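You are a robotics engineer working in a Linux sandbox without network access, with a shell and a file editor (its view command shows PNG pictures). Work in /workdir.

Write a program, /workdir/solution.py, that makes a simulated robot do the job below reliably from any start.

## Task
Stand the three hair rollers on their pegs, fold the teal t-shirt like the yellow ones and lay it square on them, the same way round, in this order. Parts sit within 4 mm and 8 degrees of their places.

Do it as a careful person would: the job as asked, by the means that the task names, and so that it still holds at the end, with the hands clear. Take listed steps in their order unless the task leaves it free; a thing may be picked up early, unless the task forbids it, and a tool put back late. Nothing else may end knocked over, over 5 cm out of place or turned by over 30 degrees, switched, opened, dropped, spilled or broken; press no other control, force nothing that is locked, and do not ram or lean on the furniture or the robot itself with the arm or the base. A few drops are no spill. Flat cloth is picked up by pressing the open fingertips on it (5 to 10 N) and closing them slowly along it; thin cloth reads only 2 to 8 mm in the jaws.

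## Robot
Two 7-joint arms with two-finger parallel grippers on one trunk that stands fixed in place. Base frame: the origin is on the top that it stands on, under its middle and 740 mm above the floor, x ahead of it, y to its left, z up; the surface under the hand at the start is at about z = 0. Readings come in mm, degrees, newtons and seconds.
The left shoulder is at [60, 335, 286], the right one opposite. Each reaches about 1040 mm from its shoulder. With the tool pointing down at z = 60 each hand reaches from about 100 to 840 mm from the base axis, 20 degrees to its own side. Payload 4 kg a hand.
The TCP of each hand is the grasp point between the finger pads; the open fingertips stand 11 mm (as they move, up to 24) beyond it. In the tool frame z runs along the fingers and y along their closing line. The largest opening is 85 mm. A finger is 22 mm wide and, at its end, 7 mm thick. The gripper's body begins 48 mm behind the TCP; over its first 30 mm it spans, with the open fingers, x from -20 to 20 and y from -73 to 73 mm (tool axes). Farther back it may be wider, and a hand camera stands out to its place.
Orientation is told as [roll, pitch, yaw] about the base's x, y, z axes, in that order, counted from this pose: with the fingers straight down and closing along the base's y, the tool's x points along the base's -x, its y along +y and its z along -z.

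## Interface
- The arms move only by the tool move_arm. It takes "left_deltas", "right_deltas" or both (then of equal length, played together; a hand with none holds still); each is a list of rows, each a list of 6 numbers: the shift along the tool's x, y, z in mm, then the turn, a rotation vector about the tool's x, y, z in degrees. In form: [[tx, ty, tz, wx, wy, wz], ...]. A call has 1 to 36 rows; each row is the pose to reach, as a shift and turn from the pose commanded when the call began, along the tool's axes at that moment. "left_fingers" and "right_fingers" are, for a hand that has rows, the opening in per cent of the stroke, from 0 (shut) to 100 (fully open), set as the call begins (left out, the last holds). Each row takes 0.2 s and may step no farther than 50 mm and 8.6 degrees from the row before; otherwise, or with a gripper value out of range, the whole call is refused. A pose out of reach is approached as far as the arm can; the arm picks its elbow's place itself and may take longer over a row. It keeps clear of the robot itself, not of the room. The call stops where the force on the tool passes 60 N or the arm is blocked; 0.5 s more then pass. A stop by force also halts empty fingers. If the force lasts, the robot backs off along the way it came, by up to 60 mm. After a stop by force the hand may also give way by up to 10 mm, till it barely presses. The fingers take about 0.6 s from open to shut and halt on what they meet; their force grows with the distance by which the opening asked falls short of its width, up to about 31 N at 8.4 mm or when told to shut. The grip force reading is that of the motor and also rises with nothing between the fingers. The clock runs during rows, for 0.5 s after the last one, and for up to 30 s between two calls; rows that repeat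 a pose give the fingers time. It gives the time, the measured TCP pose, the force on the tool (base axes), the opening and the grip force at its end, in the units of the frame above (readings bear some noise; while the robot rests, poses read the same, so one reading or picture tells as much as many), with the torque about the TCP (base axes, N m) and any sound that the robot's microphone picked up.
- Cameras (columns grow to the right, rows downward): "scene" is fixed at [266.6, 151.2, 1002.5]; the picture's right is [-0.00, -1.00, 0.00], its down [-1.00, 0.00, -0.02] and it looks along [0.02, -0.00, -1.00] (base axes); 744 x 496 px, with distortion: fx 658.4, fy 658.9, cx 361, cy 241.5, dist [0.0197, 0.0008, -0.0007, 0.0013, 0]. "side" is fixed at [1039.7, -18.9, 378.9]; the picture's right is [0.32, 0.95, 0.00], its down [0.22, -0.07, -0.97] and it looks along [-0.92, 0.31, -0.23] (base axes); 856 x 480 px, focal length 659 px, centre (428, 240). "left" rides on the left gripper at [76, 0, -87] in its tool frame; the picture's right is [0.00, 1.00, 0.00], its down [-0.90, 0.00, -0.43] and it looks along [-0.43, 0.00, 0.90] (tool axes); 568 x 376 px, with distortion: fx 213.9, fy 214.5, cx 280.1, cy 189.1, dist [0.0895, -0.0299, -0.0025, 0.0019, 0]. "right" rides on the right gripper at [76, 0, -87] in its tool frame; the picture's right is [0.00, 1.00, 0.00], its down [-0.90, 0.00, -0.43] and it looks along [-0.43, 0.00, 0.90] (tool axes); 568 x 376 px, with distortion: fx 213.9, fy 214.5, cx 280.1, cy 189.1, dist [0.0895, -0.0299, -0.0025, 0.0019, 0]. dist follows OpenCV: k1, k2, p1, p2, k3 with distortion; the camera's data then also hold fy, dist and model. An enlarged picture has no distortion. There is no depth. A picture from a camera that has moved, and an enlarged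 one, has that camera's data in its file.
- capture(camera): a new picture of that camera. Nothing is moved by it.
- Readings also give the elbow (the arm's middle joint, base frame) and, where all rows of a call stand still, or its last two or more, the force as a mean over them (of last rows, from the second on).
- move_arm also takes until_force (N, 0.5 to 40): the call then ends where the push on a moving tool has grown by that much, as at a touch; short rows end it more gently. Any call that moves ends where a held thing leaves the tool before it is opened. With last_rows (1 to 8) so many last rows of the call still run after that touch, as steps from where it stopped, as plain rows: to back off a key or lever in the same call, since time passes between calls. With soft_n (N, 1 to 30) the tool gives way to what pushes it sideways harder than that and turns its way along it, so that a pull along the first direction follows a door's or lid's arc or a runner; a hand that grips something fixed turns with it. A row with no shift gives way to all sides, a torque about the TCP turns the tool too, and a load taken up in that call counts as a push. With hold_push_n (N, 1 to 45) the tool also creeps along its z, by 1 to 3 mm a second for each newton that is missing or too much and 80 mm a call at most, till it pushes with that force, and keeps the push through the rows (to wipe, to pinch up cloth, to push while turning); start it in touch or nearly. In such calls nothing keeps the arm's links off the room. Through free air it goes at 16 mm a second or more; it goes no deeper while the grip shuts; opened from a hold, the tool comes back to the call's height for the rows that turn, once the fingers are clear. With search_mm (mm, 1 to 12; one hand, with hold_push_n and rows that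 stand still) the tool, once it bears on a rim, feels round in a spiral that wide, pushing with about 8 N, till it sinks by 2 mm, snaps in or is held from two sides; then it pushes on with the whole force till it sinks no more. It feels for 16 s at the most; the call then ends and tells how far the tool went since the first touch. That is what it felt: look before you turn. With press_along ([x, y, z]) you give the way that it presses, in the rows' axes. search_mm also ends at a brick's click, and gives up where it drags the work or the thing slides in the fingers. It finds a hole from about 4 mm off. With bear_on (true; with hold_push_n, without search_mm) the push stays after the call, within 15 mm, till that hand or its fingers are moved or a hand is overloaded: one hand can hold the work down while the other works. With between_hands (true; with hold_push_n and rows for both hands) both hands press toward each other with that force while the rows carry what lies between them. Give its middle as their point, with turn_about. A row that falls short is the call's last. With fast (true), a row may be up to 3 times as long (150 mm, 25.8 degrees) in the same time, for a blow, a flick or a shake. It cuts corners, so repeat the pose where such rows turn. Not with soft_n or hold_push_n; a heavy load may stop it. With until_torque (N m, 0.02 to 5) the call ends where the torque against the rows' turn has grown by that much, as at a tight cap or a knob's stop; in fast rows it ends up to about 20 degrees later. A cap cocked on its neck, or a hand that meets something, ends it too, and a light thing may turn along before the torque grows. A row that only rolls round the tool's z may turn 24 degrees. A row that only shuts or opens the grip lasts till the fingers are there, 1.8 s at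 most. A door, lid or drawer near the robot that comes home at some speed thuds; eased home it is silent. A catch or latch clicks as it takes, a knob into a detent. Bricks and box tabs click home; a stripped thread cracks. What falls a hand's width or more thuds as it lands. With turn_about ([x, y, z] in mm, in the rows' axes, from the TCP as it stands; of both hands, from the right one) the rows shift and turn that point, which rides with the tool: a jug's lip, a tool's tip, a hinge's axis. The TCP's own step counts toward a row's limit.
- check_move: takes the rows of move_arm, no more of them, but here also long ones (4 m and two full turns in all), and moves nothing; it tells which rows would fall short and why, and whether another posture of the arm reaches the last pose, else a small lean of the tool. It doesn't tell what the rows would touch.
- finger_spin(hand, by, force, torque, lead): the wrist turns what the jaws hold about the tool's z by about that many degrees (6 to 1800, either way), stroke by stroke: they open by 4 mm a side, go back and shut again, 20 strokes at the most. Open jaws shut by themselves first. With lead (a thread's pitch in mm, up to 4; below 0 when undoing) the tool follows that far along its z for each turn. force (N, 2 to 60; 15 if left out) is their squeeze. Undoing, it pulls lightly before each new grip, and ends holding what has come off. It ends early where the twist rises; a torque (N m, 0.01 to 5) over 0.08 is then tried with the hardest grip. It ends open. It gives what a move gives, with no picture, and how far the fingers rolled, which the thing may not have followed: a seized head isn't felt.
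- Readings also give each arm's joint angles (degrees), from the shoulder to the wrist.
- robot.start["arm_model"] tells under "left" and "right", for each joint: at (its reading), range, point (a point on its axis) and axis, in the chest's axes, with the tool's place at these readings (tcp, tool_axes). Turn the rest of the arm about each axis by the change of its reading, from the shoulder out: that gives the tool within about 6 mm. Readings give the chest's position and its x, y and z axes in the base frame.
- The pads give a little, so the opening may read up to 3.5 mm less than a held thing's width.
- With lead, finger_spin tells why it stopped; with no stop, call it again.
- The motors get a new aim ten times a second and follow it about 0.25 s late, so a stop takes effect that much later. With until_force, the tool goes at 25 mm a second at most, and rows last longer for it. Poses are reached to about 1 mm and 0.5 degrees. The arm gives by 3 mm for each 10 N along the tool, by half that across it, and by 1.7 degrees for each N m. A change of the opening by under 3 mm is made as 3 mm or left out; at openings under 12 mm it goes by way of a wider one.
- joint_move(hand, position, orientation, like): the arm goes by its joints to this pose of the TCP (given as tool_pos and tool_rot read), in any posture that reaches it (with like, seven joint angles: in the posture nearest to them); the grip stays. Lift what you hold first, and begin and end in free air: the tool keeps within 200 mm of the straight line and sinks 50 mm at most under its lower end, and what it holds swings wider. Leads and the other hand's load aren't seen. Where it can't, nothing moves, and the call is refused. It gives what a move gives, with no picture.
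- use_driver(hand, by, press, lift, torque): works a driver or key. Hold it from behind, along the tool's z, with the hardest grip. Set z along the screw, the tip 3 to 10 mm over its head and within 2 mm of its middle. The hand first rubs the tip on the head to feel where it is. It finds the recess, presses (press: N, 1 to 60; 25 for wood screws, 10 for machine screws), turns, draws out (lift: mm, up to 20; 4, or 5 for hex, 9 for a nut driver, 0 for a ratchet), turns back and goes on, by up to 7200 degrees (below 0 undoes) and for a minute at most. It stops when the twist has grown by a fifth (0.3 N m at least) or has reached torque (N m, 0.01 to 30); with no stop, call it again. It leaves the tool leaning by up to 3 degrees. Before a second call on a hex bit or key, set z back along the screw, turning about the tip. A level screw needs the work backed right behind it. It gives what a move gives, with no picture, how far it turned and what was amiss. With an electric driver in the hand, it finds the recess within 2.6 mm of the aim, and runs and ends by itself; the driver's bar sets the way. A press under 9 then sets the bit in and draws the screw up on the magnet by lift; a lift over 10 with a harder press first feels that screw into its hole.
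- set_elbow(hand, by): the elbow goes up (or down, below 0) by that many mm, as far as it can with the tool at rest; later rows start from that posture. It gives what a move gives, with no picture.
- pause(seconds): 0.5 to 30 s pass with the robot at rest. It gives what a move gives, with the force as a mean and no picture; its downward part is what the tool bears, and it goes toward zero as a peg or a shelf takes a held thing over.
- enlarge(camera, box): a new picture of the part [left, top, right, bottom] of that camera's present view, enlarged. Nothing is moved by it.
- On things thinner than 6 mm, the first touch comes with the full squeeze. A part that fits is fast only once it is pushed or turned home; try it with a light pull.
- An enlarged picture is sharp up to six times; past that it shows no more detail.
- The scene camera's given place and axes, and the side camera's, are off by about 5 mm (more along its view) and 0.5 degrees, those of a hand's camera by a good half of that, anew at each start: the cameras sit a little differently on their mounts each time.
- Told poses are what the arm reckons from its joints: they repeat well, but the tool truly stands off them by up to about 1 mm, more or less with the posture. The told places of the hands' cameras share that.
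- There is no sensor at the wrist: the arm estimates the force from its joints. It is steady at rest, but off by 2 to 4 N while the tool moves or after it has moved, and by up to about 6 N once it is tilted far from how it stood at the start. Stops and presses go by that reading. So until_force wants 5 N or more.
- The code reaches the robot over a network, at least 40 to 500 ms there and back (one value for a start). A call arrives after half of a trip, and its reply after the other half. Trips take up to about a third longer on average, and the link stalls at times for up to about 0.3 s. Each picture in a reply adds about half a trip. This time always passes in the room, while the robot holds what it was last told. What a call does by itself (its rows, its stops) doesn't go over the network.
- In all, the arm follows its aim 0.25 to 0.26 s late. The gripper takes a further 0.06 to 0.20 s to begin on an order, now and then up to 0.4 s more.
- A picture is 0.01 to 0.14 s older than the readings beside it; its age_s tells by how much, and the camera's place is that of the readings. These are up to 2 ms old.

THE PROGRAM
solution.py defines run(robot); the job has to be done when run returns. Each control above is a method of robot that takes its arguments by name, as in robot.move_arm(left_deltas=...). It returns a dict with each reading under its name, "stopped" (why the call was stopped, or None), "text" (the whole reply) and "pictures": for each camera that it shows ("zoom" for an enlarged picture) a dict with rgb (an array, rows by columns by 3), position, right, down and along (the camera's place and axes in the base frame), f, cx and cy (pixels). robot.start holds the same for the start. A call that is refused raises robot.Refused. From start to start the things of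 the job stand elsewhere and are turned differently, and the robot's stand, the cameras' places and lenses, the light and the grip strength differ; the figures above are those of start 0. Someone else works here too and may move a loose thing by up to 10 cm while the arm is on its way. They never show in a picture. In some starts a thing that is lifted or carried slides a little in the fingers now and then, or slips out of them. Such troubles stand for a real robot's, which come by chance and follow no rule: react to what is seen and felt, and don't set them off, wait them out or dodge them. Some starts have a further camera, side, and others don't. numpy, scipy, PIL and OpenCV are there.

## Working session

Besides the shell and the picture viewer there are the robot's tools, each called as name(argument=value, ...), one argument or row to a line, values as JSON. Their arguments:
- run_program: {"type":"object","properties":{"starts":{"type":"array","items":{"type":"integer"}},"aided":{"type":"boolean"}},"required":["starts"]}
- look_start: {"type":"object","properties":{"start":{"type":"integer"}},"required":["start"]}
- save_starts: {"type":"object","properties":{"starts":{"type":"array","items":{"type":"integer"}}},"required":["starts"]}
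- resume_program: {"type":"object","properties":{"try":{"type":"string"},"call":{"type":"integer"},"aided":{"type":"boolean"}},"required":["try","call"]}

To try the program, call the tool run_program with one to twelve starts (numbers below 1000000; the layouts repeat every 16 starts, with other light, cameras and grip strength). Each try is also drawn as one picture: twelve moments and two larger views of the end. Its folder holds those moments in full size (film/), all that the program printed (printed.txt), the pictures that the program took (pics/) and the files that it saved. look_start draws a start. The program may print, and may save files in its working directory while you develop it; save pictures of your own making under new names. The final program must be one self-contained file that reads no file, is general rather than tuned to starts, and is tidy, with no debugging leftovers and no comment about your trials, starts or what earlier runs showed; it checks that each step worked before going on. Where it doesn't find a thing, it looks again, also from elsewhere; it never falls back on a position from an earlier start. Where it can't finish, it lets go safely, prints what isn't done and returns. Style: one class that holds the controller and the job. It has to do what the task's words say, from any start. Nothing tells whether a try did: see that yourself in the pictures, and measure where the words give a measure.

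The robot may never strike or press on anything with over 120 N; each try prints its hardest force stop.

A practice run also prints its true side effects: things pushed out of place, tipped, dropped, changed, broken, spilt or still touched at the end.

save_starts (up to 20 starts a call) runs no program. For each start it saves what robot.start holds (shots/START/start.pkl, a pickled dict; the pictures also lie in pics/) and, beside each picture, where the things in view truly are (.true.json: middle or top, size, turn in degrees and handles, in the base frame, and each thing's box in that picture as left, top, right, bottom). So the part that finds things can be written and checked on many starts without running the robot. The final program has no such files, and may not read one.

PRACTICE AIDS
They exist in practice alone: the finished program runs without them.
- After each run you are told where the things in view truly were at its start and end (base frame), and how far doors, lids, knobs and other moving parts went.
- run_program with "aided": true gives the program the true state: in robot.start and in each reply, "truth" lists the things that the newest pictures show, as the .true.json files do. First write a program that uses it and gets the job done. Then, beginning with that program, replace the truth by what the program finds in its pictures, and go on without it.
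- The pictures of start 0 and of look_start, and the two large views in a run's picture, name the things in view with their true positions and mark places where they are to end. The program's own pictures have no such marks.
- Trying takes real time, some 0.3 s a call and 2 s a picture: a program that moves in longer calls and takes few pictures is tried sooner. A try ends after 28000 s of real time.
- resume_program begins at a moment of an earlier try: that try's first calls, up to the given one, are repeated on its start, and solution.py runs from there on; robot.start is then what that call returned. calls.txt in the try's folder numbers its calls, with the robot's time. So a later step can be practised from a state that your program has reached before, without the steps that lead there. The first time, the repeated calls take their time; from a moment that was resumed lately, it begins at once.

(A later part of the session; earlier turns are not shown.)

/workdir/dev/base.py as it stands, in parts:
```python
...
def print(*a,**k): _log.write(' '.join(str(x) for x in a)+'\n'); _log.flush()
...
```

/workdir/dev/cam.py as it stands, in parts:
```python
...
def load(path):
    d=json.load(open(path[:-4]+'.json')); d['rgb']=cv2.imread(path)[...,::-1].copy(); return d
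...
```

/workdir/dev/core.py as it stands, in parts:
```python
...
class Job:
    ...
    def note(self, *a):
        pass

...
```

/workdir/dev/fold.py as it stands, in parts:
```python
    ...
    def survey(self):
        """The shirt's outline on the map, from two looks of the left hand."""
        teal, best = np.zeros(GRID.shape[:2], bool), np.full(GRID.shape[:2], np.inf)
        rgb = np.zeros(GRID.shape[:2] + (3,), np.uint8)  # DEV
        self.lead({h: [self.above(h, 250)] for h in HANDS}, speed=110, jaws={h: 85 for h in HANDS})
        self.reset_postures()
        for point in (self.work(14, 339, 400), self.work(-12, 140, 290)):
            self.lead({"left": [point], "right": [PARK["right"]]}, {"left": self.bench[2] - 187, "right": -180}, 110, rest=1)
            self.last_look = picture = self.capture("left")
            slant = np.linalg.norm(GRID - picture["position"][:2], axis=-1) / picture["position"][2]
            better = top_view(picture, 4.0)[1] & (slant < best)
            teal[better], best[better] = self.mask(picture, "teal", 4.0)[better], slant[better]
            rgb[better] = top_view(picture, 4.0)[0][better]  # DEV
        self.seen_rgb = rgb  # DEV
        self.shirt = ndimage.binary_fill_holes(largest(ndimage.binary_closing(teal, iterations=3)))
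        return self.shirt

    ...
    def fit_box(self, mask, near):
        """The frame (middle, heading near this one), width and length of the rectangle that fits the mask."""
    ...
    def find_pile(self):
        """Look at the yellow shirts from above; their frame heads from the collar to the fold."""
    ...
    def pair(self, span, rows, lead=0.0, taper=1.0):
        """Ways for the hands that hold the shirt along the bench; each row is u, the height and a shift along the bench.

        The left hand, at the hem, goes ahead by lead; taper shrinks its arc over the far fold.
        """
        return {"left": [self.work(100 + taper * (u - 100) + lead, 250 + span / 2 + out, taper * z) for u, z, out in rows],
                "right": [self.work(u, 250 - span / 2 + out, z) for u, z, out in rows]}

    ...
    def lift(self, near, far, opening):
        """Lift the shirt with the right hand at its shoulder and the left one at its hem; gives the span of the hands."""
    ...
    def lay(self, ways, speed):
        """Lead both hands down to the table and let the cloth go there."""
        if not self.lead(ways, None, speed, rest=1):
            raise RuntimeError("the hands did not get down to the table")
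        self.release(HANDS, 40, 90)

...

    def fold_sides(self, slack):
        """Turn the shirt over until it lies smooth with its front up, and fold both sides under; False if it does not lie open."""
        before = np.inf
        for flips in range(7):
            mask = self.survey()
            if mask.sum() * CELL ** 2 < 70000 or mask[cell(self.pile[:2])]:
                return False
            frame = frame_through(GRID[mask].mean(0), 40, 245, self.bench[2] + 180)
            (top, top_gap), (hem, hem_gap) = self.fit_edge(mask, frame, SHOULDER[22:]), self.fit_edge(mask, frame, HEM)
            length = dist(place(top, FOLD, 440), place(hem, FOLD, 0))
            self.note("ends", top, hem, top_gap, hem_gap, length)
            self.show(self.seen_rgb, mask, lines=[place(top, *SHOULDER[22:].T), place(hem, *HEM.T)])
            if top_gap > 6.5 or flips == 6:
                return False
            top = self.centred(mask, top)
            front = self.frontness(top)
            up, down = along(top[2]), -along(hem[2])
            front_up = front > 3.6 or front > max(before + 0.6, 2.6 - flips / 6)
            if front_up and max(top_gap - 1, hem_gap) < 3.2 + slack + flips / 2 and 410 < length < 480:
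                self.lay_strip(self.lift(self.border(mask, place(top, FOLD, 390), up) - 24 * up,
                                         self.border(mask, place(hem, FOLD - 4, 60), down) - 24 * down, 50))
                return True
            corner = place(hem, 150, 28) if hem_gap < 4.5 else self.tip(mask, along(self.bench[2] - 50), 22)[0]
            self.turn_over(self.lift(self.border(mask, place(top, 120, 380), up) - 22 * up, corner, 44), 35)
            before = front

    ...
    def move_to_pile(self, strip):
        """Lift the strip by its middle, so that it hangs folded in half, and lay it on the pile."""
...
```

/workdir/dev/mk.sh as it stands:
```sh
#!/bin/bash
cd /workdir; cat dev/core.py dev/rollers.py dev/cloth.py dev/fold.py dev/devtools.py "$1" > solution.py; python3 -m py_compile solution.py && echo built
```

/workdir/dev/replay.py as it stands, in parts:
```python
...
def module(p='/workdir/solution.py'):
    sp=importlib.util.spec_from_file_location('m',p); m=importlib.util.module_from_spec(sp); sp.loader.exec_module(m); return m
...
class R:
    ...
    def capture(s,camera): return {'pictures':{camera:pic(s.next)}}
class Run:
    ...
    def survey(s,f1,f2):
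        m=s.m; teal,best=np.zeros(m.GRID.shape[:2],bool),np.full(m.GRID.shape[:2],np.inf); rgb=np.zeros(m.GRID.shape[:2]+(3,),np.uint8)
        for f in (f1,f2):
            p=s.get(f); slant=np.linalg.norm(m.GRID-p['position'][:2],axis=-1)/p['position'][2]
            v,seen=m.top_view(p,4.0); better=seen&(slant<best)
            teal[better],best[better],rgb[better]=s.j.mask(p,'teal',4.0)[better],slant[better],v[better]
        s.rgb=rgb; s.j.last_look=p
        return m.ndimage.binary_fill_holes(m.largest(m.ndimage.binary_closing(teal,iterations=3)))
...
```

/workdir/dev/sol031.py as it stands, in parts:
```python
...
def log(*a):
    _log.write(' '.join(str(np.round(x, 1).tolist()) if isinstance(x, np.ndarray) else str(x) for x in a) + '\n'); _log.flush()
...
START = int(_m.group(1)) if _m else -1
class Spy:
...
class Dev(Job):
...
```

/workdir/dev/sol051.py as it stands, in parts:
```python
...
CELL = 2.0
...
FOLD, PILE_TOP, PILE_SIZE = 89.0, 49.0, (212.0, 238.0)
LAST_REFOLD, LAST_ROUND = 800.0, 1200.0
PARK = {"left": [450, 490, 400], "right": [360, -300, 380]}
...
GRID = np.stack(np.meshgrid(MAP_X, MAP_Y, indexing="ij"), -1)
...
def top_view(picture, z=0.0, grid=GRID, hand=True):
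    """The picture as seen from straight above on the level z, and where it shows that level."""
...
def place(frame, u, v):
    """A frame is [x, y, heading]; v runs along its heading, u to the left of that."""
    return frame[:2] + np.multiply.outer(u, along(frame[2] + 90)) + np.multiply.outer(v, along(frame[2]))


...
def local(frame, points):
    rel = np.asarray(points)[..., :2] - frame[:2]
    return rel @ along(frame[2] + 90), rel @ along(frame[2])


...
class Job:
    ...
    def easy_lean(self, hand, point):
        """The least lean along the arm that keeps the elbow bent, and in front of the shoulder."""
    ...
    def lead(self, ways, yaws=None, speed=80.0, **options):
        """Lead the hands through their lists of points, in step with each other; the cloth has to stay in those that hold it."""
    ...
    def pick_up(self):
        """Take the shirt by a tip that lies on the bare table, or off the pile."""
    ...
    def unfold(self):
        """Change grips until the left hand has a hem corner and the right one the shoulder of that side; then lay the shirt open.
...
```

View /tmp/a.png

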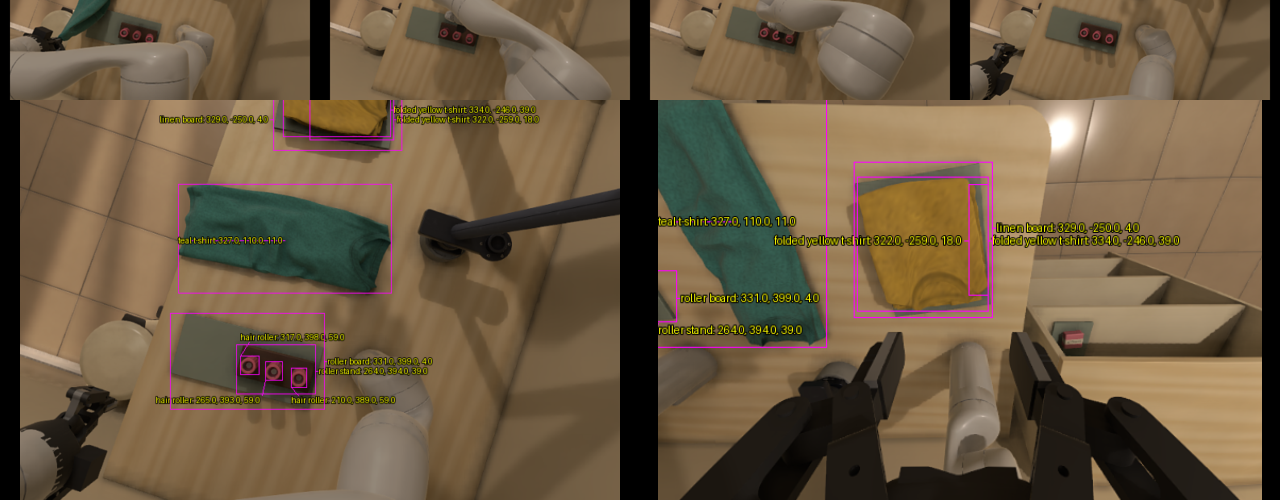

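```bash
cd /workdir; sed -n 199,304p dev/fold.py; grep -n "def chroma" -B2 -A6 dev/core.py; grep -n "self.bench, self.shift, self.pile" dev/core.py
```

```text
    def check_strip(self, mask, slack):
        """The frame of the folded strip, with its origin at the collar, if it is straight, of the right width and front up."""
        frame, _, length = self.fit_box(mask, self.bench[2])
        u, v = local(frame, GRID[mask])
        rows = [u[np.abs(v - at) < 10] for at in np.linspace(50 - length / 2, length / 2 - 30, 16)]
        crooked = np.abs(np.array([(-row.min(), row.max()) for row in rows if len(row)]) - FOLD - 1).max()
        frame[:2] = place(frame, 0, np.percentile(v, 0.3))
        top = self.centred(mask, frame_through(frame[:2], 0, 470, frame[2] + 180))
        off, front = abs(local(frame, place(top, 0, 456))[0]), self.frontness(top)
        self.note("strip", frame, _, length, crooked, off, front)
        self.show(self.seen_rgb, mask, lines=[place(top, *COLLAR.T)])
        return frame if max(crooked, off) < 15 + 4 * slack and 430 < length < 495 and front > 2.2 - slack / 2 else None

    def move_to_pile(self, strip):
        """Lift the strip by its middle, so that it hangs folded in half, and lay it on the pile."""
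        pile = frame_through(place(self.pile, 0, 105), 0, 105, self.pile[2] + 2)  # the far flap spreads more than the near one
        left = np.sign(along(pile[2])[0])
        sides = {"left": left, "right": -left}

        def carry(frame, rows, speed, spread=FOLD - 15, **options):
            """Each row is v, the height, the hands' lean towards the collar and their lean apart, which keeps the side flaps shut."""
            ways = {hand: [self.within_reach(hand, np.r_[place(frame, side * spread, v), z,
                                                         -place(frame * [0, 0, 1], side * apart, lean), frame[2] - 270])
                           for v, z, lean, apart in rows] for hand, side in sides.items()}
            return self.move(ways, step=speed, **options) and all(map(self.holds, self.holding))

        middle = 242
        grips = {hand: (place(strip, (FOLD - 19) * side, middle), strip[2] - 270, 50) for hand, side in sides.items()}
        if not self.pinch(grips, 1, 12 * left):
            return False
        halfway = (np.r_[place(strip, 0, middle), strip[2]] + np.r_[place(pile, 0, -135), pile[2]]) / 2
        if not (carry(strip, [(middle, 135, 0, 22), (middle, 305, 0, 30)], 32)
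                and carry(halfway, [(0, 325, 0, 34)], 45) and carry(pile, [(-135, 308, 0, 40)], 45, rest=4)):
            raise RuntimeError("the shirt did not get to the pile")
        self.capture("side")  # DEV
        carry(pile, [(-124, 273, 0, 40), (-73, 223, 5, 40), (29, 137, 15, 33), (106, 74, 25, 16)], 28, rest=1)
        self.capture("side")  # DEV
        self.release(HANDS, 44, 64)
        carry(pile, [(0, 235, 0, 14)], 48, spread=115)
        return True

    def lies_on_pile(self):
        """Whether the folded shirt covers the pile squarely, with nothing sticking out and its collar over their collars."""
        picture, z = self.look_at_pile(self.pile[:2]), PILE_TOP + 17
        mask = ndimage.binary_fill_holes(largest(self.mask(picture, "teal", z)))
        if not mask.any():
            return False
        outer, body = (np.percentile(local(self.pile, GRID[mask]), [cut, 100 - cut], axis=1) for cut in (0.05, 2))
        body += 0.021 * (body - body[::-1])
        edges = np.outer([-0.5, 0.5], PILE_SIZE)
        misfit = max(np.abs(outer - edges).max(), np.abs(body - edges).max(), np.abs(np.diff(outer, axis=0) - PILE_SIZE).max())
        zoom = self.enlarge(picture, np.r_[self.pile[:2], z], 160)
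        front = self.neckline(zoom, place(self.pile, 0, -118), self.pile[2] + 180, z)
        uncovered = self.mask(picture, "yellow", PILE_TOP).sum() * CELL ** 2
        self.note("final", outer, body, misfit, np.abs(outer - body).max(), front, uncovered)
        self.end_zoom = zoom  # DEV
        return misfit < 25 and np.abs(outer - body).max() < 15 and front > 2 and uncovered < 5000

    def do_shirt(self):
        self.choose_bench()
        self.find_pile()
        strips = 0
        while self.reply["time"] < LAST_ROUND:
            try:
                if self.holding:
                    self.unfold()
                if not self.fold_sides(strips):
                    self.pick_up()
                    continue
                mask = self.survey()
                if mask.sum() * CELL ** 2 < 40000:
                    continue
                self.capture("side")  # DEV
                strip = self.check_strip(mask, strips)
                strips += 1
                if strip is None:
                    frame, width, length = self.fit_box(mask, self.bench[2])
                    self.turn_over(self.lift(*(place(frame, 14 - width / 2, v) for v in (52 - length / 2, length / 2 - 26)), 40), 0)
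                    continue
                self.find_pile()
                if self.move_to_pile(strip) and self.lies_on_pile():
                    return
                if self.reply["time"] > LAST_REFOLD:
                    break
            except RuntimeError as trouble:
                self.note("LOST", trouble)
                held = len(self.holding)
                self.holding = set(filter(self.holds, self.holding))
                if (held, len(self.holding)) != (2, 1):
                    self.put_down()
        raise RuntimeError("the teal shirt does not lie neatly folded on the pile")

    # ---- the job

    def run(self):
        left_to_do = ["stand the hair rollers on their pegs", "fold the teal shirt onto the yellow ones"]
        try:
            self.reset_postures()
            self.do_rollers()
            self.note("ROLLERS", self.reply["time"])
            left_to_do.pop(0)
            self.do_shirt()
            self.note("END")
            left_to_do = ["keep the hair rollers on their pegs"]
            self.do_rollers()
        except (RuntimeError, self.robot.Refused) as trouble:
79-
80-
81:def chroma(rgb, blur=1.0):
82-    """log(red / green) and log(blue / green)."""
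83-    logs = np.log(cv2.GaussianBlur(rgb.astype(np.float32), (0, 0), blur) + 2)
84-    return logs[..., [0, 2]] - logs[..., [1]]
85-
86-
87-def largest(mask):
132:        self.bench, self.shift, self.pile, self.left_turn, self.last_look, self.shirt = None, None, None, 0.0, None, None
```

```bash
cd /workdir; python3 - <<'E'
def rep(f,a,b):
    p=f'/workdir/dev/{f}.py'; s=open(p).read(); assert s.count(a)==1,(f,a,s.count(a)); open(p,'w').write(s.replace(a,b))
rep('core','''def largest(mask):
''','''def shading(picture, z):
    """How sharply the brightness changes on the map of the level z, in per cent a millimetre."""
    return 100 / CELL * ndimage.gaussian_gradient_magnitude(np.log(top_view(picture, z)[0][..., 1] + np.float32(5)), 1.0)


def creases(shade, mask, frame):
    """How creased the folded cloth is away from its edges and its collar; the frame heads away from the collar."""
    v = local(frame, GRID)[1]
    inner = ndimage.binary_erosion(mask, iterations=5) & (np.abs(v - v[mask].min() - 256) < 174)
    return np.percentile(shade[inner], 98.5) if inner.any() else np.inf


def largest(mask):
''')
rep('core','''        self.bench, self.shift, self.pile, self.left_turn, self.last_look, self.shirt = None, None, None, 0.0, None, None
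''','''        self.bench, self.shift, self.pile, self.left_turn = None, None, None, 0.0
        self.last_look, self.shirt, self.shade = None, None, np.zeros(GRID.shape[:2])
''')
rep('core','LAST_REFOLD, LAST_ROUND = 800.0, 1200.0','LAST_REFOLD, LAST_ROUND = 2000.0, 2600.0')
rep('fold','''            teal[better], best[better] = self.mask(picture, "teal", 4.0)[better], slant[better]
''','''            teal[better], best[better] = self.mask(picture, "teal", 4.0)[better], slant[better]
            self.shade[better] = shading(picture, 4.0)[better]
''')
rep('fold','''    def fold_sides(self, slack):
''','''    def slack(self):
        """How far the marks for neatness are eased; they start strict."""
        return float(np.interp(self.reply["time"], [500, LAST_REFOLD], [0, 2.5]))

    def fold_sides(self):
''')
rep('fold','< 3.2 + slack + flips / 2','< 3.2 + self.slack() + flips / 2')
rep('fold','''    def check_strip(self, mask, slack):
        """The frame of the folded strip, with its origin at the collar, if it is straight, of the right width and front up."""
''','''    def check_strip(self, mask):
        """The frame of the folded strip, with its origin at the collar, if it is straight, smooth, of the right size and front up."""
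''')
rep('fold','''        self.note("strip", frame, _, length, crooked, off, front)
''','''        skew, creased, slack = abs(v[u > 0].min() - v[u < 0].min()), creases(self.shade, mask, frame), self.slack()
        self.note("strip", frame, _, length, "crooked", crooked, "off", off, "front", front, "skew", skew, "creased", creased)
''')
rep('fold','''        return frame if max(crooked, off) < 15 + 4 * slack and 430 < length < 495 and front > 2.2 - slack / 2 else None
''','''        neat = max(crooked, off, skew - 3) < 15 + 3 * slack and creased < 4.6 + slack / 2
        return frame if neat and 430 < length < 495 and front > 2.2 - slack / 2 else None
''')
rep('fold','''"""Whether the folded shirt covers the pile squarely, with nothing sticking out and its collar over their collars."""''','''"""Whether the folded shirt covers the pile, smooth and square, with nothing sticking out and its collar over theirs."""''')
rep('fold','''        self.note("final", outer, body, misfit, np.abs(outer - body).max(), front, uncovered)
''','''        creased = creases(shading(picture, z), mask, self.pile)
        self.note("final", outer, body, misfit, np.abs(outer - body).max(), front, uncovered, "creased", creased)
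''')
rep('fold','''        return misfit < 25 and np.abs(outer - body).max() < 15 and front > 2 and uncovered < 5000
''','''        square = misfit < 20 + 2 * self.slack() and np.abs(outer - body).max() < 15 and uncovered < 5000
        return square and creased < 3 + 0.3 * self.slack() and front > 2

    def stack_strip(self):
        """Lay the strip on the pile, or open it again if it is not well folded; gives whether it got to the pile."""
        for _ in range(3):
            mask = self.survey()
            if mask.sum() * CELL ** 2 < 40000:
                return False
            strip = self.check_strip(mask)
            if strip is None:
                break
            self.find_pile()
            if self.move_to_pile(strip):
                return True
        frame, width, length = self.fit_box(mask, self.bench[2])
        self.turn_over(self.lift(*(place(frame, 14 - width / 2, v) for v in (52 - length / 2, length / 2 - 26)), 40), 0)
        return False
''')
s=open('/workdir/dev/fold.py').read()
a=s.index('        strips = 0\n'); b=s.index('            except RuntimeError as trouble:\n                self.note("LOST"')
s=s[:a]+'''        while self.reply["time"] < LAST_ROUND:
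            try:
                if self.holding:
                    self.unfold()
                if not self.fold_sides():
                    self.pick_up()
                elif self.stack_strip():
                    if self.lies_on_pile():
                        return
                    if self.reply["time"] > LAST_REFOLD:
                        break
'''+s[b:]
open('/workdir/dev/fold.py','w').write(s)
E
cat > dev/x15.py <<'E'

def run(robot):
    j = Dev(Spy(robot))
    j.robot.cap = 600
    V = (START // 16) % 4
    paths = [((-280, 445, 20), [(-260, 400, 15), (-100, 235, 6), (70, 70, 0), (106, 34, 0)], 36),
             ((-340, 445, 25), [(-320, 400, 20), (-150, 255, 8), (50, 85, 0), (106, 34, 0)], 36),
             ((-340, 445, 25), [(-320, 400, 20), (-140, 280, 8), (70, 70, 0), (106, 34, 0)], 36),
             ((-280, 445, 20), [(-260, 400, 15), (-100, 235, 6), (70, 70, 0), (106, 34, 0)], 72)]
    log('VARIANT', V)
    def turn_over(span, lead):
        top, rows, speed = paths[V]
        j.lead(j.pair(span, [top], lead), speed=55, rest=3)
        j.capture("side")
        j.lay(j.pair(span, rows, lead), speed)
    j.turn_over = turn_over
    check = j.check_strip
    def check_strip(mask):
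        r = check(mask)
        log('STRIP', r is not None)
        return r if j.reply['time'] > 440 else None
    j.check_strip = check_strip
    lies = j.lies_on_pile
    def lies_on_pile():
        ok = lies()
        log('TRUE', ok)
        pickle.dump(j.end_zoom, open('end.pkl', 'wb'))
        return True
    j.lies_on_pile = lies_on_pile
    try:
        j.run()
    except TimeoutError as e:
        log('FAILED', e); print(e)
E
dev/mk.sh dev/x15.py; python3 - <<'E'
import sys,pickle,numpy as np,importlib.util,os
os.chdir('/tmp'); sys.path.insert(0,'/workdir/dev')
from replay import *
m=module(); j=m.Job(R()); j.bench=np.array([75.,75,7])
for u in (-280,-340):
    w=j.pair(400,[(u,445,25)],35)
    for h in w: 
        p=np.array(w[h][0]); print(u,h,p.round(),j.easy_lean(h,p).round())
x=pickle.load(open('/tmp/chain.pkl','rb'))[0]; r=Run(x['run'],m); j=r.j; mask=r.survey(*x['strip'][:2]); j.shade=m.shading(j.last_look,4.0); j.frontness=lambda t:5; print(j.check_strip(mask), j.slack())
E
```

```text
built
-280 left [ 576. -110.  445.] [ 21. -18.]
-280 right [ 184. -194.  445.] [2. 2.]
-340 left [ 584. -170.  445.] [ 25. -23.]
-340 right [ 191. -253.  445.] [5. 3.]Traceback (most recent call last):
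  File "<stdin>", line 9, in <module>
  File "/workdir/solution.py", line 949, in check_strip
    self.show(self.seen_rgb, mask, lines=[place(top, *COLLAR.T)])
              ^^^^^^^^^^^^^
AttributeError: 'Job' object has no attribute 'seen_rgb'
```

run_program(
  starts=[3,19,35,51,10,26,42,58,13,29,45,61],
)

```text
start 3: the program ran to its end; ended at 530 s after 243 calls; force stops 0; side effects: none; picture: runs/052_start3/film.png
truly, at the start (base frame, mm): roller stand middle [297.0, 423.0, 39.0], turned 93.0 degrees; hair roller middle [423.0, 396.0, 39.0], turned 93.0 degrees; hair roller middle [452.0, 468.0, 39.0], turned 93.0 degrees; hair roller middle [498.0, 413.0, 39.0], turned 93.0 degrees; teal t-shirt middle [309.0, 119.0, 35.0], its own corners (two of the hem, then the upper outer ends) [[284.0, 179.0, 1.0], [331.0, 128.0, 1.0], [297.0, 13.0, 2.0], [269.0, 94.0, 1.0]], the middle of its top edge [288.0, 104.0, 78.0], 17% lying open; roller board middle [369.0, 427.0, 4.0], turned 93.0 degrees; folded yellow t-shirt middle [337.0, -259.0, 39.0], turned 79.0 degrees
truly, at the end (base frame, mm): roller stand middle [297.0, 423.0, 39.0], turned 93.0 degrees; hair roller middle [243.0, 420.0, 59.0], turned 139.0 degrees; hair roller middle [298.0, 423.0, 59.0], turned 96.0 degrees; hair roller middle [352.0, 427.0, 59.0], turned 98.0 degrees; teal t-shirt middle [341.0, -259.0, 67.0], its own corners (two of the hem, then the upper outer ends) [[246.0, -282.0, 61.0], [266.0, -197.0, 63.0], [278.0, -266.0, 58.0], [287.0, -215.0, 81.0]], the middle of its top edge [229.0, -231.0, 51.0], 27% lying open; folded yellow t-shirt middle [337.0, -259.0, 39.0], turned 79.0 degrees; folded yellow t-shirt middle [327.0, -255.0, 18.0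], turned 76.0 degrees; linen board middle [331.0, -260.0, 4.0], turned 78.0 degrees; roller board middle [369.0, 427.0, 4.0], turned 93.0 degrees

start 19: the program ran to its end; ended at 490 s after 245 calls; force stops 0; side effects: none; picture: runs/052_start19/film.png
truly, at the start (base frame, mm): roller stand middle [297.0, 423.0, 39.0], turned 93.0 degrees; hair roller middle [423.0, 396.0, 39.0], turned 93.0 degrees; hair roller middle [452.0, 468.0, 39.0], turned 93.0 degrees; hair roller middle [498.0, 413.0, 39.0], turned 93.0 degrees; teal t-shirt middle [309.0, 119.0, 35.0], its own corners (two of the hem, then the upper outer ends) [[284.0, 179.0, 1.0], [331.0, 128.0, 1.0], [297.0, 13.0, 2.0], [269.0, 94.0, 1.0]], the middle of its top edge [288.0, 104.0, 78.0], 17% lying open; roller board middle [369.0, 427.0, 4.0], turned 93.0 degrees; folded yellow t-shirt middle [337.0, -259.0, 39.0], turned 79.0 degrees; folded yellow t-shirt middle [327.0, -255.0, 18.0], turned 76.0 degrees; linen board middle [331.0, -260.0, 4.0], turned 78.0 degrees
truly, at the end (base frame, mm): roller stand middle [297.0, 423.0, 39.0], turned 93.0 degrees; hair roller middle [242.0, 419.0, 59.0], turned 140.0 degrees; hair roller middle [297.0, 423.0, 59.0], turned 96.0 degrees; hair roller middle [351.0, 427.0, 59.0], turned 100.0 degrees; teal t-shirt middle [347.0, -256.0, 67.0], its own corners (two of the hem, then the upper outer ends) [[235.0, -286.0, 51.0], [296.0, -219.0, 57.0], [279.0, -256.0, 58.0], [303.0, -197.0, 85.0]], the middle of its top edge [225.0, -224.0, 51.0], 27% lying open; folded yellow t-shirt middle [338.0, -259.0, 39.0], turned 79.0 degrees; folded yellow t-shirt middle [328.0, -255.0, 18.0], turned 76.0 degrees; linen board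 middle [331.0, -260.0, 4.0], turned 78.0 degrees; roller board middle [369.0, 427.0, 4.0], turned 93.0 degrees

start 35: the program ran to its end; ended at 538 s after 281 calls; force stops 0; side effects: none; picture: runs/052_start35/film.png
truly, at the start (base frame, mm): roller stand middle [297.0, 423.0, 39.0], turned 93.0 degrees; hair roller middle [423.0, 396.0, 39.0], turned 93.0 degrees; hair roller middle [452.0, 468.0, 39.0], turned 93.0 degrees; hair roller middle [498.0, 413.0, 39.0], turned 93.0 degrees; teal t-shirt middle [309.0, 119.0, 35.0], its own corners (two of the hem, then the upper outer ends) [[284.0, 179.0, 1.0], [331.0, 128.0, 1.0], [297.0, 13.0, 2.0], [269.0, 94.0, 1.0]], the middle of its top edge [288.0, 104.0, 78.0], 17% lying open; roller board middle [369.0, 427.0, 4.0], turned 93.0 degrees; folded yellow t-shirt middle [337.0, -259.0, 39.0], turned 79.0 degrees
truly, at the end (base frame, mm): roller stand middle [297.0, 423.0, 39.0], turned 93.0 degrees; hair roller middle [243.0, 420.0, 59.0], turned 139.0 degrees; hair roller middle [297.0, 422.0, 59.0], turned 96.0 degrees; hair roller middle [351.0, 426.0, 59.0], turned 100.0 degrees; teal t-shirt middle [342.0, -252.0, 63.0], its own corners (two of the hem, then the upper outer ends) [[246.0, -300.0, 61.0], [261.0, -196.0, 62.0], [274.0, -196.0, 70.0], [289.0, -216.0, 71.0]], the middle of its top edge [221.0, -223.0, 50.0], 29% lying open; folded yellow t-shirt middle [337.0, -259.0, 39.0], turned 79.0 degrees; folded yellow t-shirt middle [327.0, -255.0, 18.0], turned 76.0 degrees; linen board middle [331.0, -260.0, 4.0], turned 78.0 degrees; roller board middle [369.0, 427.0, 4.0], turned 93.0 degrees

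start 51: the program ran to its end; ended at 503 s after 274 calls; force stops 0; side effects: none; picture: runs/052_start51/film.png
truly, at the start (base frame, mm): roller stand middle [297.0, 423.0, 39.0], turned 93.0 degrees; hair roller middle [423.0, 396.0, 39.0], turned 93.0 degrees; hair roller middle [452.0, 468.0, 39.0], turned 93.0 degrees; hair roller middle [498.0, 413.0, 39.0], turned 93.0 degrees; teal t-shirt middle [309.0, 119.0, 35.0], its own corners (two of the hem, then the upper outer ends) [[284.0, 179.0, 1.0], [331.0, 128.0, 1.0], [297.0, 13.0, 2.0], [269.0, 94.0, 1.0]], the middle of its top edge [288.0, 104.0, 78.0], 17% lying open; roller board middle [369.0, 427.0, 4.0], turned 93.0 degrees; folded yellow t-shirt middle [337.0, -259.0, 39.0], turned 79.0 degrees; folded yellow t-shirt middle [327.0, -255.0, 18.0], turned 76.0 degrees; linen board middle [331.0, -260.0, 4.0], turned 78.0 degrees
truly, at the end (base frame, mm): roller stand middle [297.0, 423.0, 39.0], turned 93.0 degrees; hair roller middle [244.0, 421.0, 59.0], turned 89.0 degrees; hair roller middle [298.0, 423.0, 59.0], turned 97.0 degrees; hair roller middle [351.0, 427.0, 59.0], turned 100.0 degrees; teal t-shirt middle [346.0, -254.0, 66.0], its own corners (two of the hem, then the upper outer ends) [[239.0, -276.0, 51.0], [279.0, -210.0, 58.0], [277.0, -250.0, 66.0], [297.0, -196.0, 83.0]], the middle of its top edge [226.0, -224.0, 51.0], 27% lying open; folded yellow t-shirt middle [337.0, -259.0, 39.0], turned 79.0 degrees; folded yellow t-shirt middle [327.0, -255.0, 18.0], turned 76.0 degrees; linen board middle [331.0, -260.0, 4.0], turned 78.0 degrees; roller board middle [369.0, 427.0, 4.0], turned 93.0 degrees

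start 10: the program ran to its end; ended at 602 s after 297 calls; force stops 0; side effects: none; picture: runs/052_start10/film.png
truly, at the start (base frame, mm): roller stand middle [295.0, 416.0, 39.0], turned 97.0 degrees; hair roller middle [422.0, 395.0, 39.0], turned 97.0 degrees; hair roller middle [447.0, 469.0, 39.0], turned 97.0 degrees; hair roller middle [496.0, 417.0, 39.0], turned 97.0 degrees; teal t-shirt middle [335.0, 81.0, 35.0], its own corners (two of the hem, then the upper outer ends) [[360.0, 21.0, 1.0], [313.0, 72.0, 1.0], [347.0, 187.0, 2.0], [375.0, 105.0, 1.0]], the middle of its top edge [356.0, 96.0, 78.0], 17% lying open; roller board middle [367.0, 424.0, 4.0], turned 97.0 degrees; folded yellow t-shirt middle [379.0, -227.0, 39.0], turned 81.0 degrees; folded yellow t-shirt middle [369.0, -222.0, 18.0], turned 78.0 degrees; linen board middle [373.0, -228.0, 4.0], turned 80.0 degrees
truly, at the end (base frame, mm): roller stand middle [296.0, 416.0, 39.0], turned 97.0 degrees; hair roller middle [242.0, 409.0, 59.0], turned 130.0 degrees; hair roller middle [296.0, 417.0, 59.0], turned 98.0 degrees; hair roller middle [350.0, 423.0, 59.0], turned 104.0 degrees; teal t-shirt middle [324.0, 110.0, 7.0], its own corners (two of the hem, then the upper outer ends) [[527.0, 214.0, 7.0], [564.0, 20.0, -12.0], [232.0, -130.0, 3.0], [229.0, 102.0, 15.0]], the middle of its top edge [106.0, 103.0, 2.0], 74% lying open; folded yellow t-shirt middle [369.0, -221.0, 18.0], turned 79.0 degrees; linen board middle [373.0, -228.0, 4.0], turned 80.0 degrees
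dev limit

start 26: the program ran to its end; ended at 603 s after 321 calls; force stops 0; side effects: wrap tee is still touched; picture: runs/052_start26/film.png
truly, at the start (base frame, mm): roller stand middle [295.0, 416.0, 39.0], turned 97.0 degrees; hair roller middle [422.0, 395.0, 39.0], turned 97.0 degrees; hair roller middle [447.0, 469.0, 39.0], turned 97.0 degrees; hair roller middle [496.0, 417.0, 39.0], turned 97.0 degrees; teal t-shirt middle [335.0, 81.0, 35.0], its own corners (two of the hem, then the upper outer ends) [[360.0, 21.0, 1.0], [313.0, 72.0, 1.0], [347.0, 187.0, 2.0], [375.0, 105.0, 1.0]], the middle of its top edge [356.0, 96.0, 78.0], 17% lying open; folded yellow t-shirt middle [379.0, -227.0, 39.0], turned 81.0 degrees; folded yellow t-shirt middle [369.0, -222.0, 18.0], turned 78.0 degrees; linen board middle [373.0, -228.0, 4.0], turned 80.0 degrees; roller board middle [367.0, 424.0, 4.0], turned 97.0 degrees
truly, at the end (base frame, mm): roller stand middle [295.0, 416.0, 39.0], turned 97.0 degrees; hair roller middle [241.0, 409.0, 59.0], turned 131.0 degrees; hair roller middle [295.0, 415.0, 59.0], turned 97.0 degrees; hair roller middle [350.0, 422.0, 59.0], turned 102.0 degrees; teal t-shirt middle [491.0, 185.0, 384.0], its own corners (two of the hem, then the upper outer ends) [[499.0, -92.0, 410.0], [516.0, 61.0, 317.0], [480.0, 444.0, 447.0], [531.0, 115.0, 227.0]], the middle of its top edge [469.0, 315.0, 336.0], 19% lying open
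dev limit

start 42: the program ran to its end; ended at 602 s after 321 calls; force stops 0; side effects: wrap tee is still touched; picture: runs/052_start42/film.png
truly, at the start (base frame, mm): roller stand middle [295.0, 416.0, 39.0], turned 97.0 degrees; hair roller middle [422.0, 395.0, 39.0], turned 97.0 degrees; hair roller middle [447.0, 470.0, 39.0], turned 97.0 degrees; hair roller middle [496.0, 417.0, 39.0], turned 97.0 degrees; teal t-shirt middle [335.0, 81.0, 35.0], its own corners (two of the hem, then the upper outer ends) [[360.0, 21.0, 1.0], [313.0, 72.0, 1.0], [347.0, 187.0, 2.0], [375.0, 105.0, 1.0]], the middle of its top edge [356.0, 96.0, 78.0], 17% lying open; roller board middle [367.0, 424.0, 4.0], turned 97.0 degrees; folded yellow t-shirt middle [379.0, -227.0, 39.0], turned 81.0 degrees; folded yellow t-shirt middle [369.0, -222.0, 18.0], turned 78.0 degrees; linen board middle [373.0, -228.0, 4.0], turned 80.0 degrees
truly, at the end (base frame, mm): roller stand middle [295.0, 416.0, 39.0], turned 97.0 degrees; hair roller middle [241.0, 409.0, 59.0], turned 131.0 degrees; hair roller middle [296.0, 415.0, 59.0], turned 97.0 degrees; hair roller middle [349.0, 422.0, 59.0], turned 103.0 degrees; teal t-shirt middle [351.0, -216.0, 299.0], its own corners (two of the hem, then the upper outer ends) [[605.0, -182.0, 354.0], [581.0, -165.0, 207.0], [270.0, -149.0, 131.0], [218.0, -287.0, 343.0]], the middle of its top edge [154.0, -232.0, 301.0], 18% lying open; folded yellow t-shirt middle [379.0, -227.0, 39.0], turned 81.0 degrees
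dev limit

start 58: the program ran to its end; ended at 602 s after 305 calls; force stops 1, the hardest at 60 N; side effects: none; picture: runs/052_start58/film.png
truly, at the start (base frame, mm): roller stand middle [295.0, 416.0, 39.0], turned 97.0 degrees; hair roller middle [422.0, 395.0, 39.0], turned 97.0 degrees; hair roller middle [447.0, 469.0, 39.0], turned 97.0 degrees; hair roller middle [496.0, 417.0, 39.0], turned 97.0 degrees; teal t-shirt middle [335.0, 81.0, 35.0], its own corners (two of the hem, then the upper outer ends) [[360.0, 21.0, 1.0], [313.0, 72.0, 1.0], [347.0, 187.0, 2.0], [375.0, 105.0, 1.0]], the middle of its top edge [356.0, 96.0, 78.0], 17% lying open; folded yellow t-shirt middle [379.0, -227.0, 39.0], turned 81.0 degrees; folded yellow t-shirt middle [369.0, -222.0, 18.0], turned 78.0 degrees; linen board middle [373.0, -228.0, 4.0], turned 80.0 degrees; roller board middle [367.0, 424.0, 4.0], turned 97.0 degrees
truly, at the end (base frame, mm): roller stand middle [295.0, 416.0, 39.0], turned 97.0 degrees; hair roller middle [241.0, 409.0, 59.0], turned 130.0 degrees; hair roller middle [295.0, 416.0, 59.0], turned 97.0 degrees; hair roller middle [349.0, 422.0, 59.0], turned 102.0 degrees; teal t-shirt middle [281.0, 112.0, 8.0], its own corners (two of the hem, then the upper outer ends) [[344.0, 84.0, 2.0], [510.0, 295.0, 16.0], [206.0, 78.0, 12.0], [222.0, -147.0, 9.0]], the middle of its top edge [81.0, 84.0, 3.0], 59% lying open; folded yellow t-shirt middle [379.0, -227.0, 39.0], turned 81.0 degrees; folded yellow t-shirt middle [369.0, -222.0, 18.0], turned 78.0 degrees; linen board middle [373.0, -228.0, 4.0], turned 80.0 degrees
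dev limit

start 13: the program ran to its end; ended at 524 s after 247 calls; force stops 0; side effects: none; picture: runs/052_start13/film.png
truly, at the start (base frame, mm): roller stand middle [292.0, 404.0, 39.0], turned 101.0 degrees; hair roller middle [420.0, 393.0, 39.0], turned 101.0 degrees; hair roller middle [439.0, 469.0, 39.0], turned 101.0 degrees; hair roller middle [493.0, 421.0, 39.0], turned 101.0 degrees; teal t-shirt middle [326.0, 107.0, 36.0], its own corners (two of the hem, then the upper outer ends) [[253.0, 111.0, 3.0], [338.0, 128.0, 20.0], [342.0, 6.0, 1.0], [272.0, 184.0, 1.0]], the middle of its top edge [419.0, 59.0, 3.0], 17% lying open; roller board middle [363.0, 418.0, 4.0], turned 101.0 degrees; folded yellow t-shirt middle [329.0, -271.0, 39.0], turned 118.0 degrees; folded yellow t-shirt middle [322.0, -279.0, 18.0], turned 116.0 degrees; linen board middle [325.0, -276.0, 4.0], turned 117.0 degrees
truly, at the end (base frame, mm): roller stand middle [292.0, 404.0, 39.0], turned 101.0 degrees; hair roller middle [239.0, 393.0, 59.0], turned 132.0 degrees; hair roller middle [291.0, 403.0, 59.0], turned 97.0 degrees; hair roller middle [345.0, 415.0, 59.0], turned 105.0 degrees; teal t-shirt middle [336.0, -263.0, 68.0], its own corners (two of the hem, then the upper outer ends) [[264.0, -342.0, 52.0], [258.0, -278.0, 70.0], [282.0, -285.0, 79.0], [275.0, -229.0, 84.0]], the middle of its top edge [235.0, -329.0, 52.0], 26% lying open; folded yellow t-shirt middle [329.0, -271.0, 39.0], turned 118.0 degrees; folded yellow t-shirt middle [322.0, -279.0, 18.0], turned 116.0 degrees; linen board middle [325.0, -276.0, 4.0], turned 117.0 degrees; roller board middle [363.0, 418.0, 4.0], turned 101.0 degrees

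start 29: the program ran to its end; ended at 601 s after 351 calls; force stops 0; side effects: none; picture: runs/052_start29/film.png
truly, at the start (base frame, mm): roller stand middle [292.0, 404.0, 39.0], turned 101.0 degrees; hair roller middle [420.0, 393.0, 39.0], turned 101.0 degrees; hair roller middle [439.0, 469.0, 39.0], turned 101.0 degrees; hair roller middle [493.0, 421.0, 39.0], turned 101.0 degrees; teal t-shirt middle [326.0, 107.0, 36.0], its own corners (two of the hem, then the upper outer ends) [[253.0, 111.0, 3.0], [338.0, 128.0, 20.0], [342.0, 6.0, 1.0], [272.0, 184.0, 1.0]], the middle of its top edge [419.0, 59.0, 3.0], 17% lying open; roller board middle [363.0, 418.0, 4.0], turned 101.0 degrees; folded yellow t-shirt middle [329.0, -271.0, 39.0], turned 118.0 degrees; folded yellow t-shirt middle [322.0, -279.0, 18.0], turned 116.0 degrees
truly, at the end (base frame, mm): roller stand middle [292.0, 404.0, 39.0], turned 101.0 degrees; hair roller middle [239.0, 394.0, 59.0], turned 133.0 degrees; hair roller middle [292.0, 405.0, 59.0], turned 98.0 degrees; hair roller middle [345.0, 414.0, 59.0], turned 105.0 degrees; teal t-shirt middle [297.0, 122.0, 7.0], its own corners (two of the hem, then the upper outer ends) [[538.0, 227.0, 9.0], [543.0, 58.0, 2.0], [255.0, -52.0, 1.0], [185.0, 68.0, 10.0]], the middle of its top edge [71.0, 111.0, 4.0], 64% lying open; folded yellow t-shirt middle [329.0, -271.0, 39.0], turned 118.0 degrees; folded yellow t-shirt middle [322.0, -279.0, 18.0], turned 116.0 degrees; linen board middle [325.0, -276.0, 4.0], turned 117.0 degrees
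dev limit

start 45: the program ran to its end; ended at 602 s after 347 calls; force stops 0; side effects: wrap tee is still touched; picture: runs/052_start45/film.png
truly, at the start (base frame, mm): roller stand middle [292.0, 404.0, 39.0], turned 101.0 degrees; hair roller middle [420.0, 394.0, 39.0], turned 101.0 degrees; hair roller middle [439.0, 470.0, 39.0], turned 101.0 degrees; hair roller middle [492.0, 421.0, 39.0], turned 101.0 degrees; teal t-shirt middle [326.0, 107.0, 36.0], its own corners (two of the hem, then the upper outer ends) [[253.0, 111.0, 3.0], [338.0, 128.0, 20.0], [342.0, 6.0, 1.0], [272.0, 184.0, 1.0]], the middle of its top edge [419.0, 59.0, 3.0], 17% lying open; roller board middle [363.0, 418.0, 4.0], turned 101.0 degrees
truly, at the end (base frame, mm): roller stand middle [292.0, 404.0, 39.0], turned 101.0 degrees; hair roller middle [239.0, 394.0, 59.0], turned 131.0 degrees; hair roller middle [292.0, 404.0, 59.0], turned 99.0 degrees; hair roller middle [346.0, 415.0, 59.0], turned 105.0 degrees; teal t-shirt middle [499.0, 351.0, 82.0], its own corners (two of the hem, then the upper outer ends) [[510.0, 135.0, 7.0], [497.0, 176.0, 2.0], [481.0, 392.0, 101.0], [496.0, 345.0, 73.0]], the middle of its top edge [497.0, 472.0, 284.0], 24% lying open; roller board middle [363.0, 418.0, 4.0], turned 101.0 degrees; folded yellow t-shirt middle [329.0, -271.0, 39.0], turned 118.0 degrees; folded yellow t-shirt middle [322.0, -279.0, 18.0], turned 116.0 degrees; linen board middle [325.0, -276.0, 4.0], turned 117.0 degrees
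dev limit

start 61: the program ran to its end; ended at 495 s after 257 calls; force stops 0; side effects: none; picture: runs/052_start61/film.png
truly, at the start (base frame, mm): roller stand middle [292.0, 404.0, 39.0], turned 101.0 degrees; hair roller middle [420.0, 393.0, 39.0], turned 101.0 degrees; hair roller middle [439.0, 469.0, 39.0], turned 101.0 degrees; hair roller middle [493.0, 421.0, 39.0], turned 101.0 degrees; teal t-shirt middle [326.0, 107.0, 36.0], its own corners (two of the hem, then the upper outer ends) [[253.0, 111.0, 3.0], [338.0, 128.0, 20.0], [342.0, 6.0, 1.0], [272.0, 184.0, 1.0]], the middle of its top edge [419.0, 59.0, 3.0], 17% lying open; roller board middle [363.0, 418.0, 4.0], turned 101.0 degrees; folded yellow t-shirt middle [329.0, -271.0, 39.0], turned 118.0 degrees
truly, at the end (base frame, mm): roller stand middle [292.0, 404.0, 39.0], turned 101.0 degrees; hair roller middle [240.0, 394.0, 59.0], turned 130.0 degrees; hair roller middle [293.0, 403.0, 59.0], turned 98.0 degrees; hair roller middle [345.0, 414.0, 59.0], turned 105.0 degrees; teal t-shirt middle [335.0, -265.0, 68.0], its own corners (two of the hem, then the upper outer ends) [[263.0, -333.0, 57.0], [245.0, -271.0, 62.0], [293.0, -311.0, 65.0], [267.0, -248.0, 88.0]], the middle of its top edge [227.0, -320.0, 51.0], 26% lying open; folded yellow t-shirt middle [329.0, -271.0, 39.0], turned 118.0 degrees; folded yellow t-shirt middle [322.0, -279.0, 18.0], turned 116.0 degrees; linen board middle [325.0, -276.0, 4.0], turned 117.0 degrees; roller board middle [363.0, 418.0, 4.0], turned 101.0 degrees
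```

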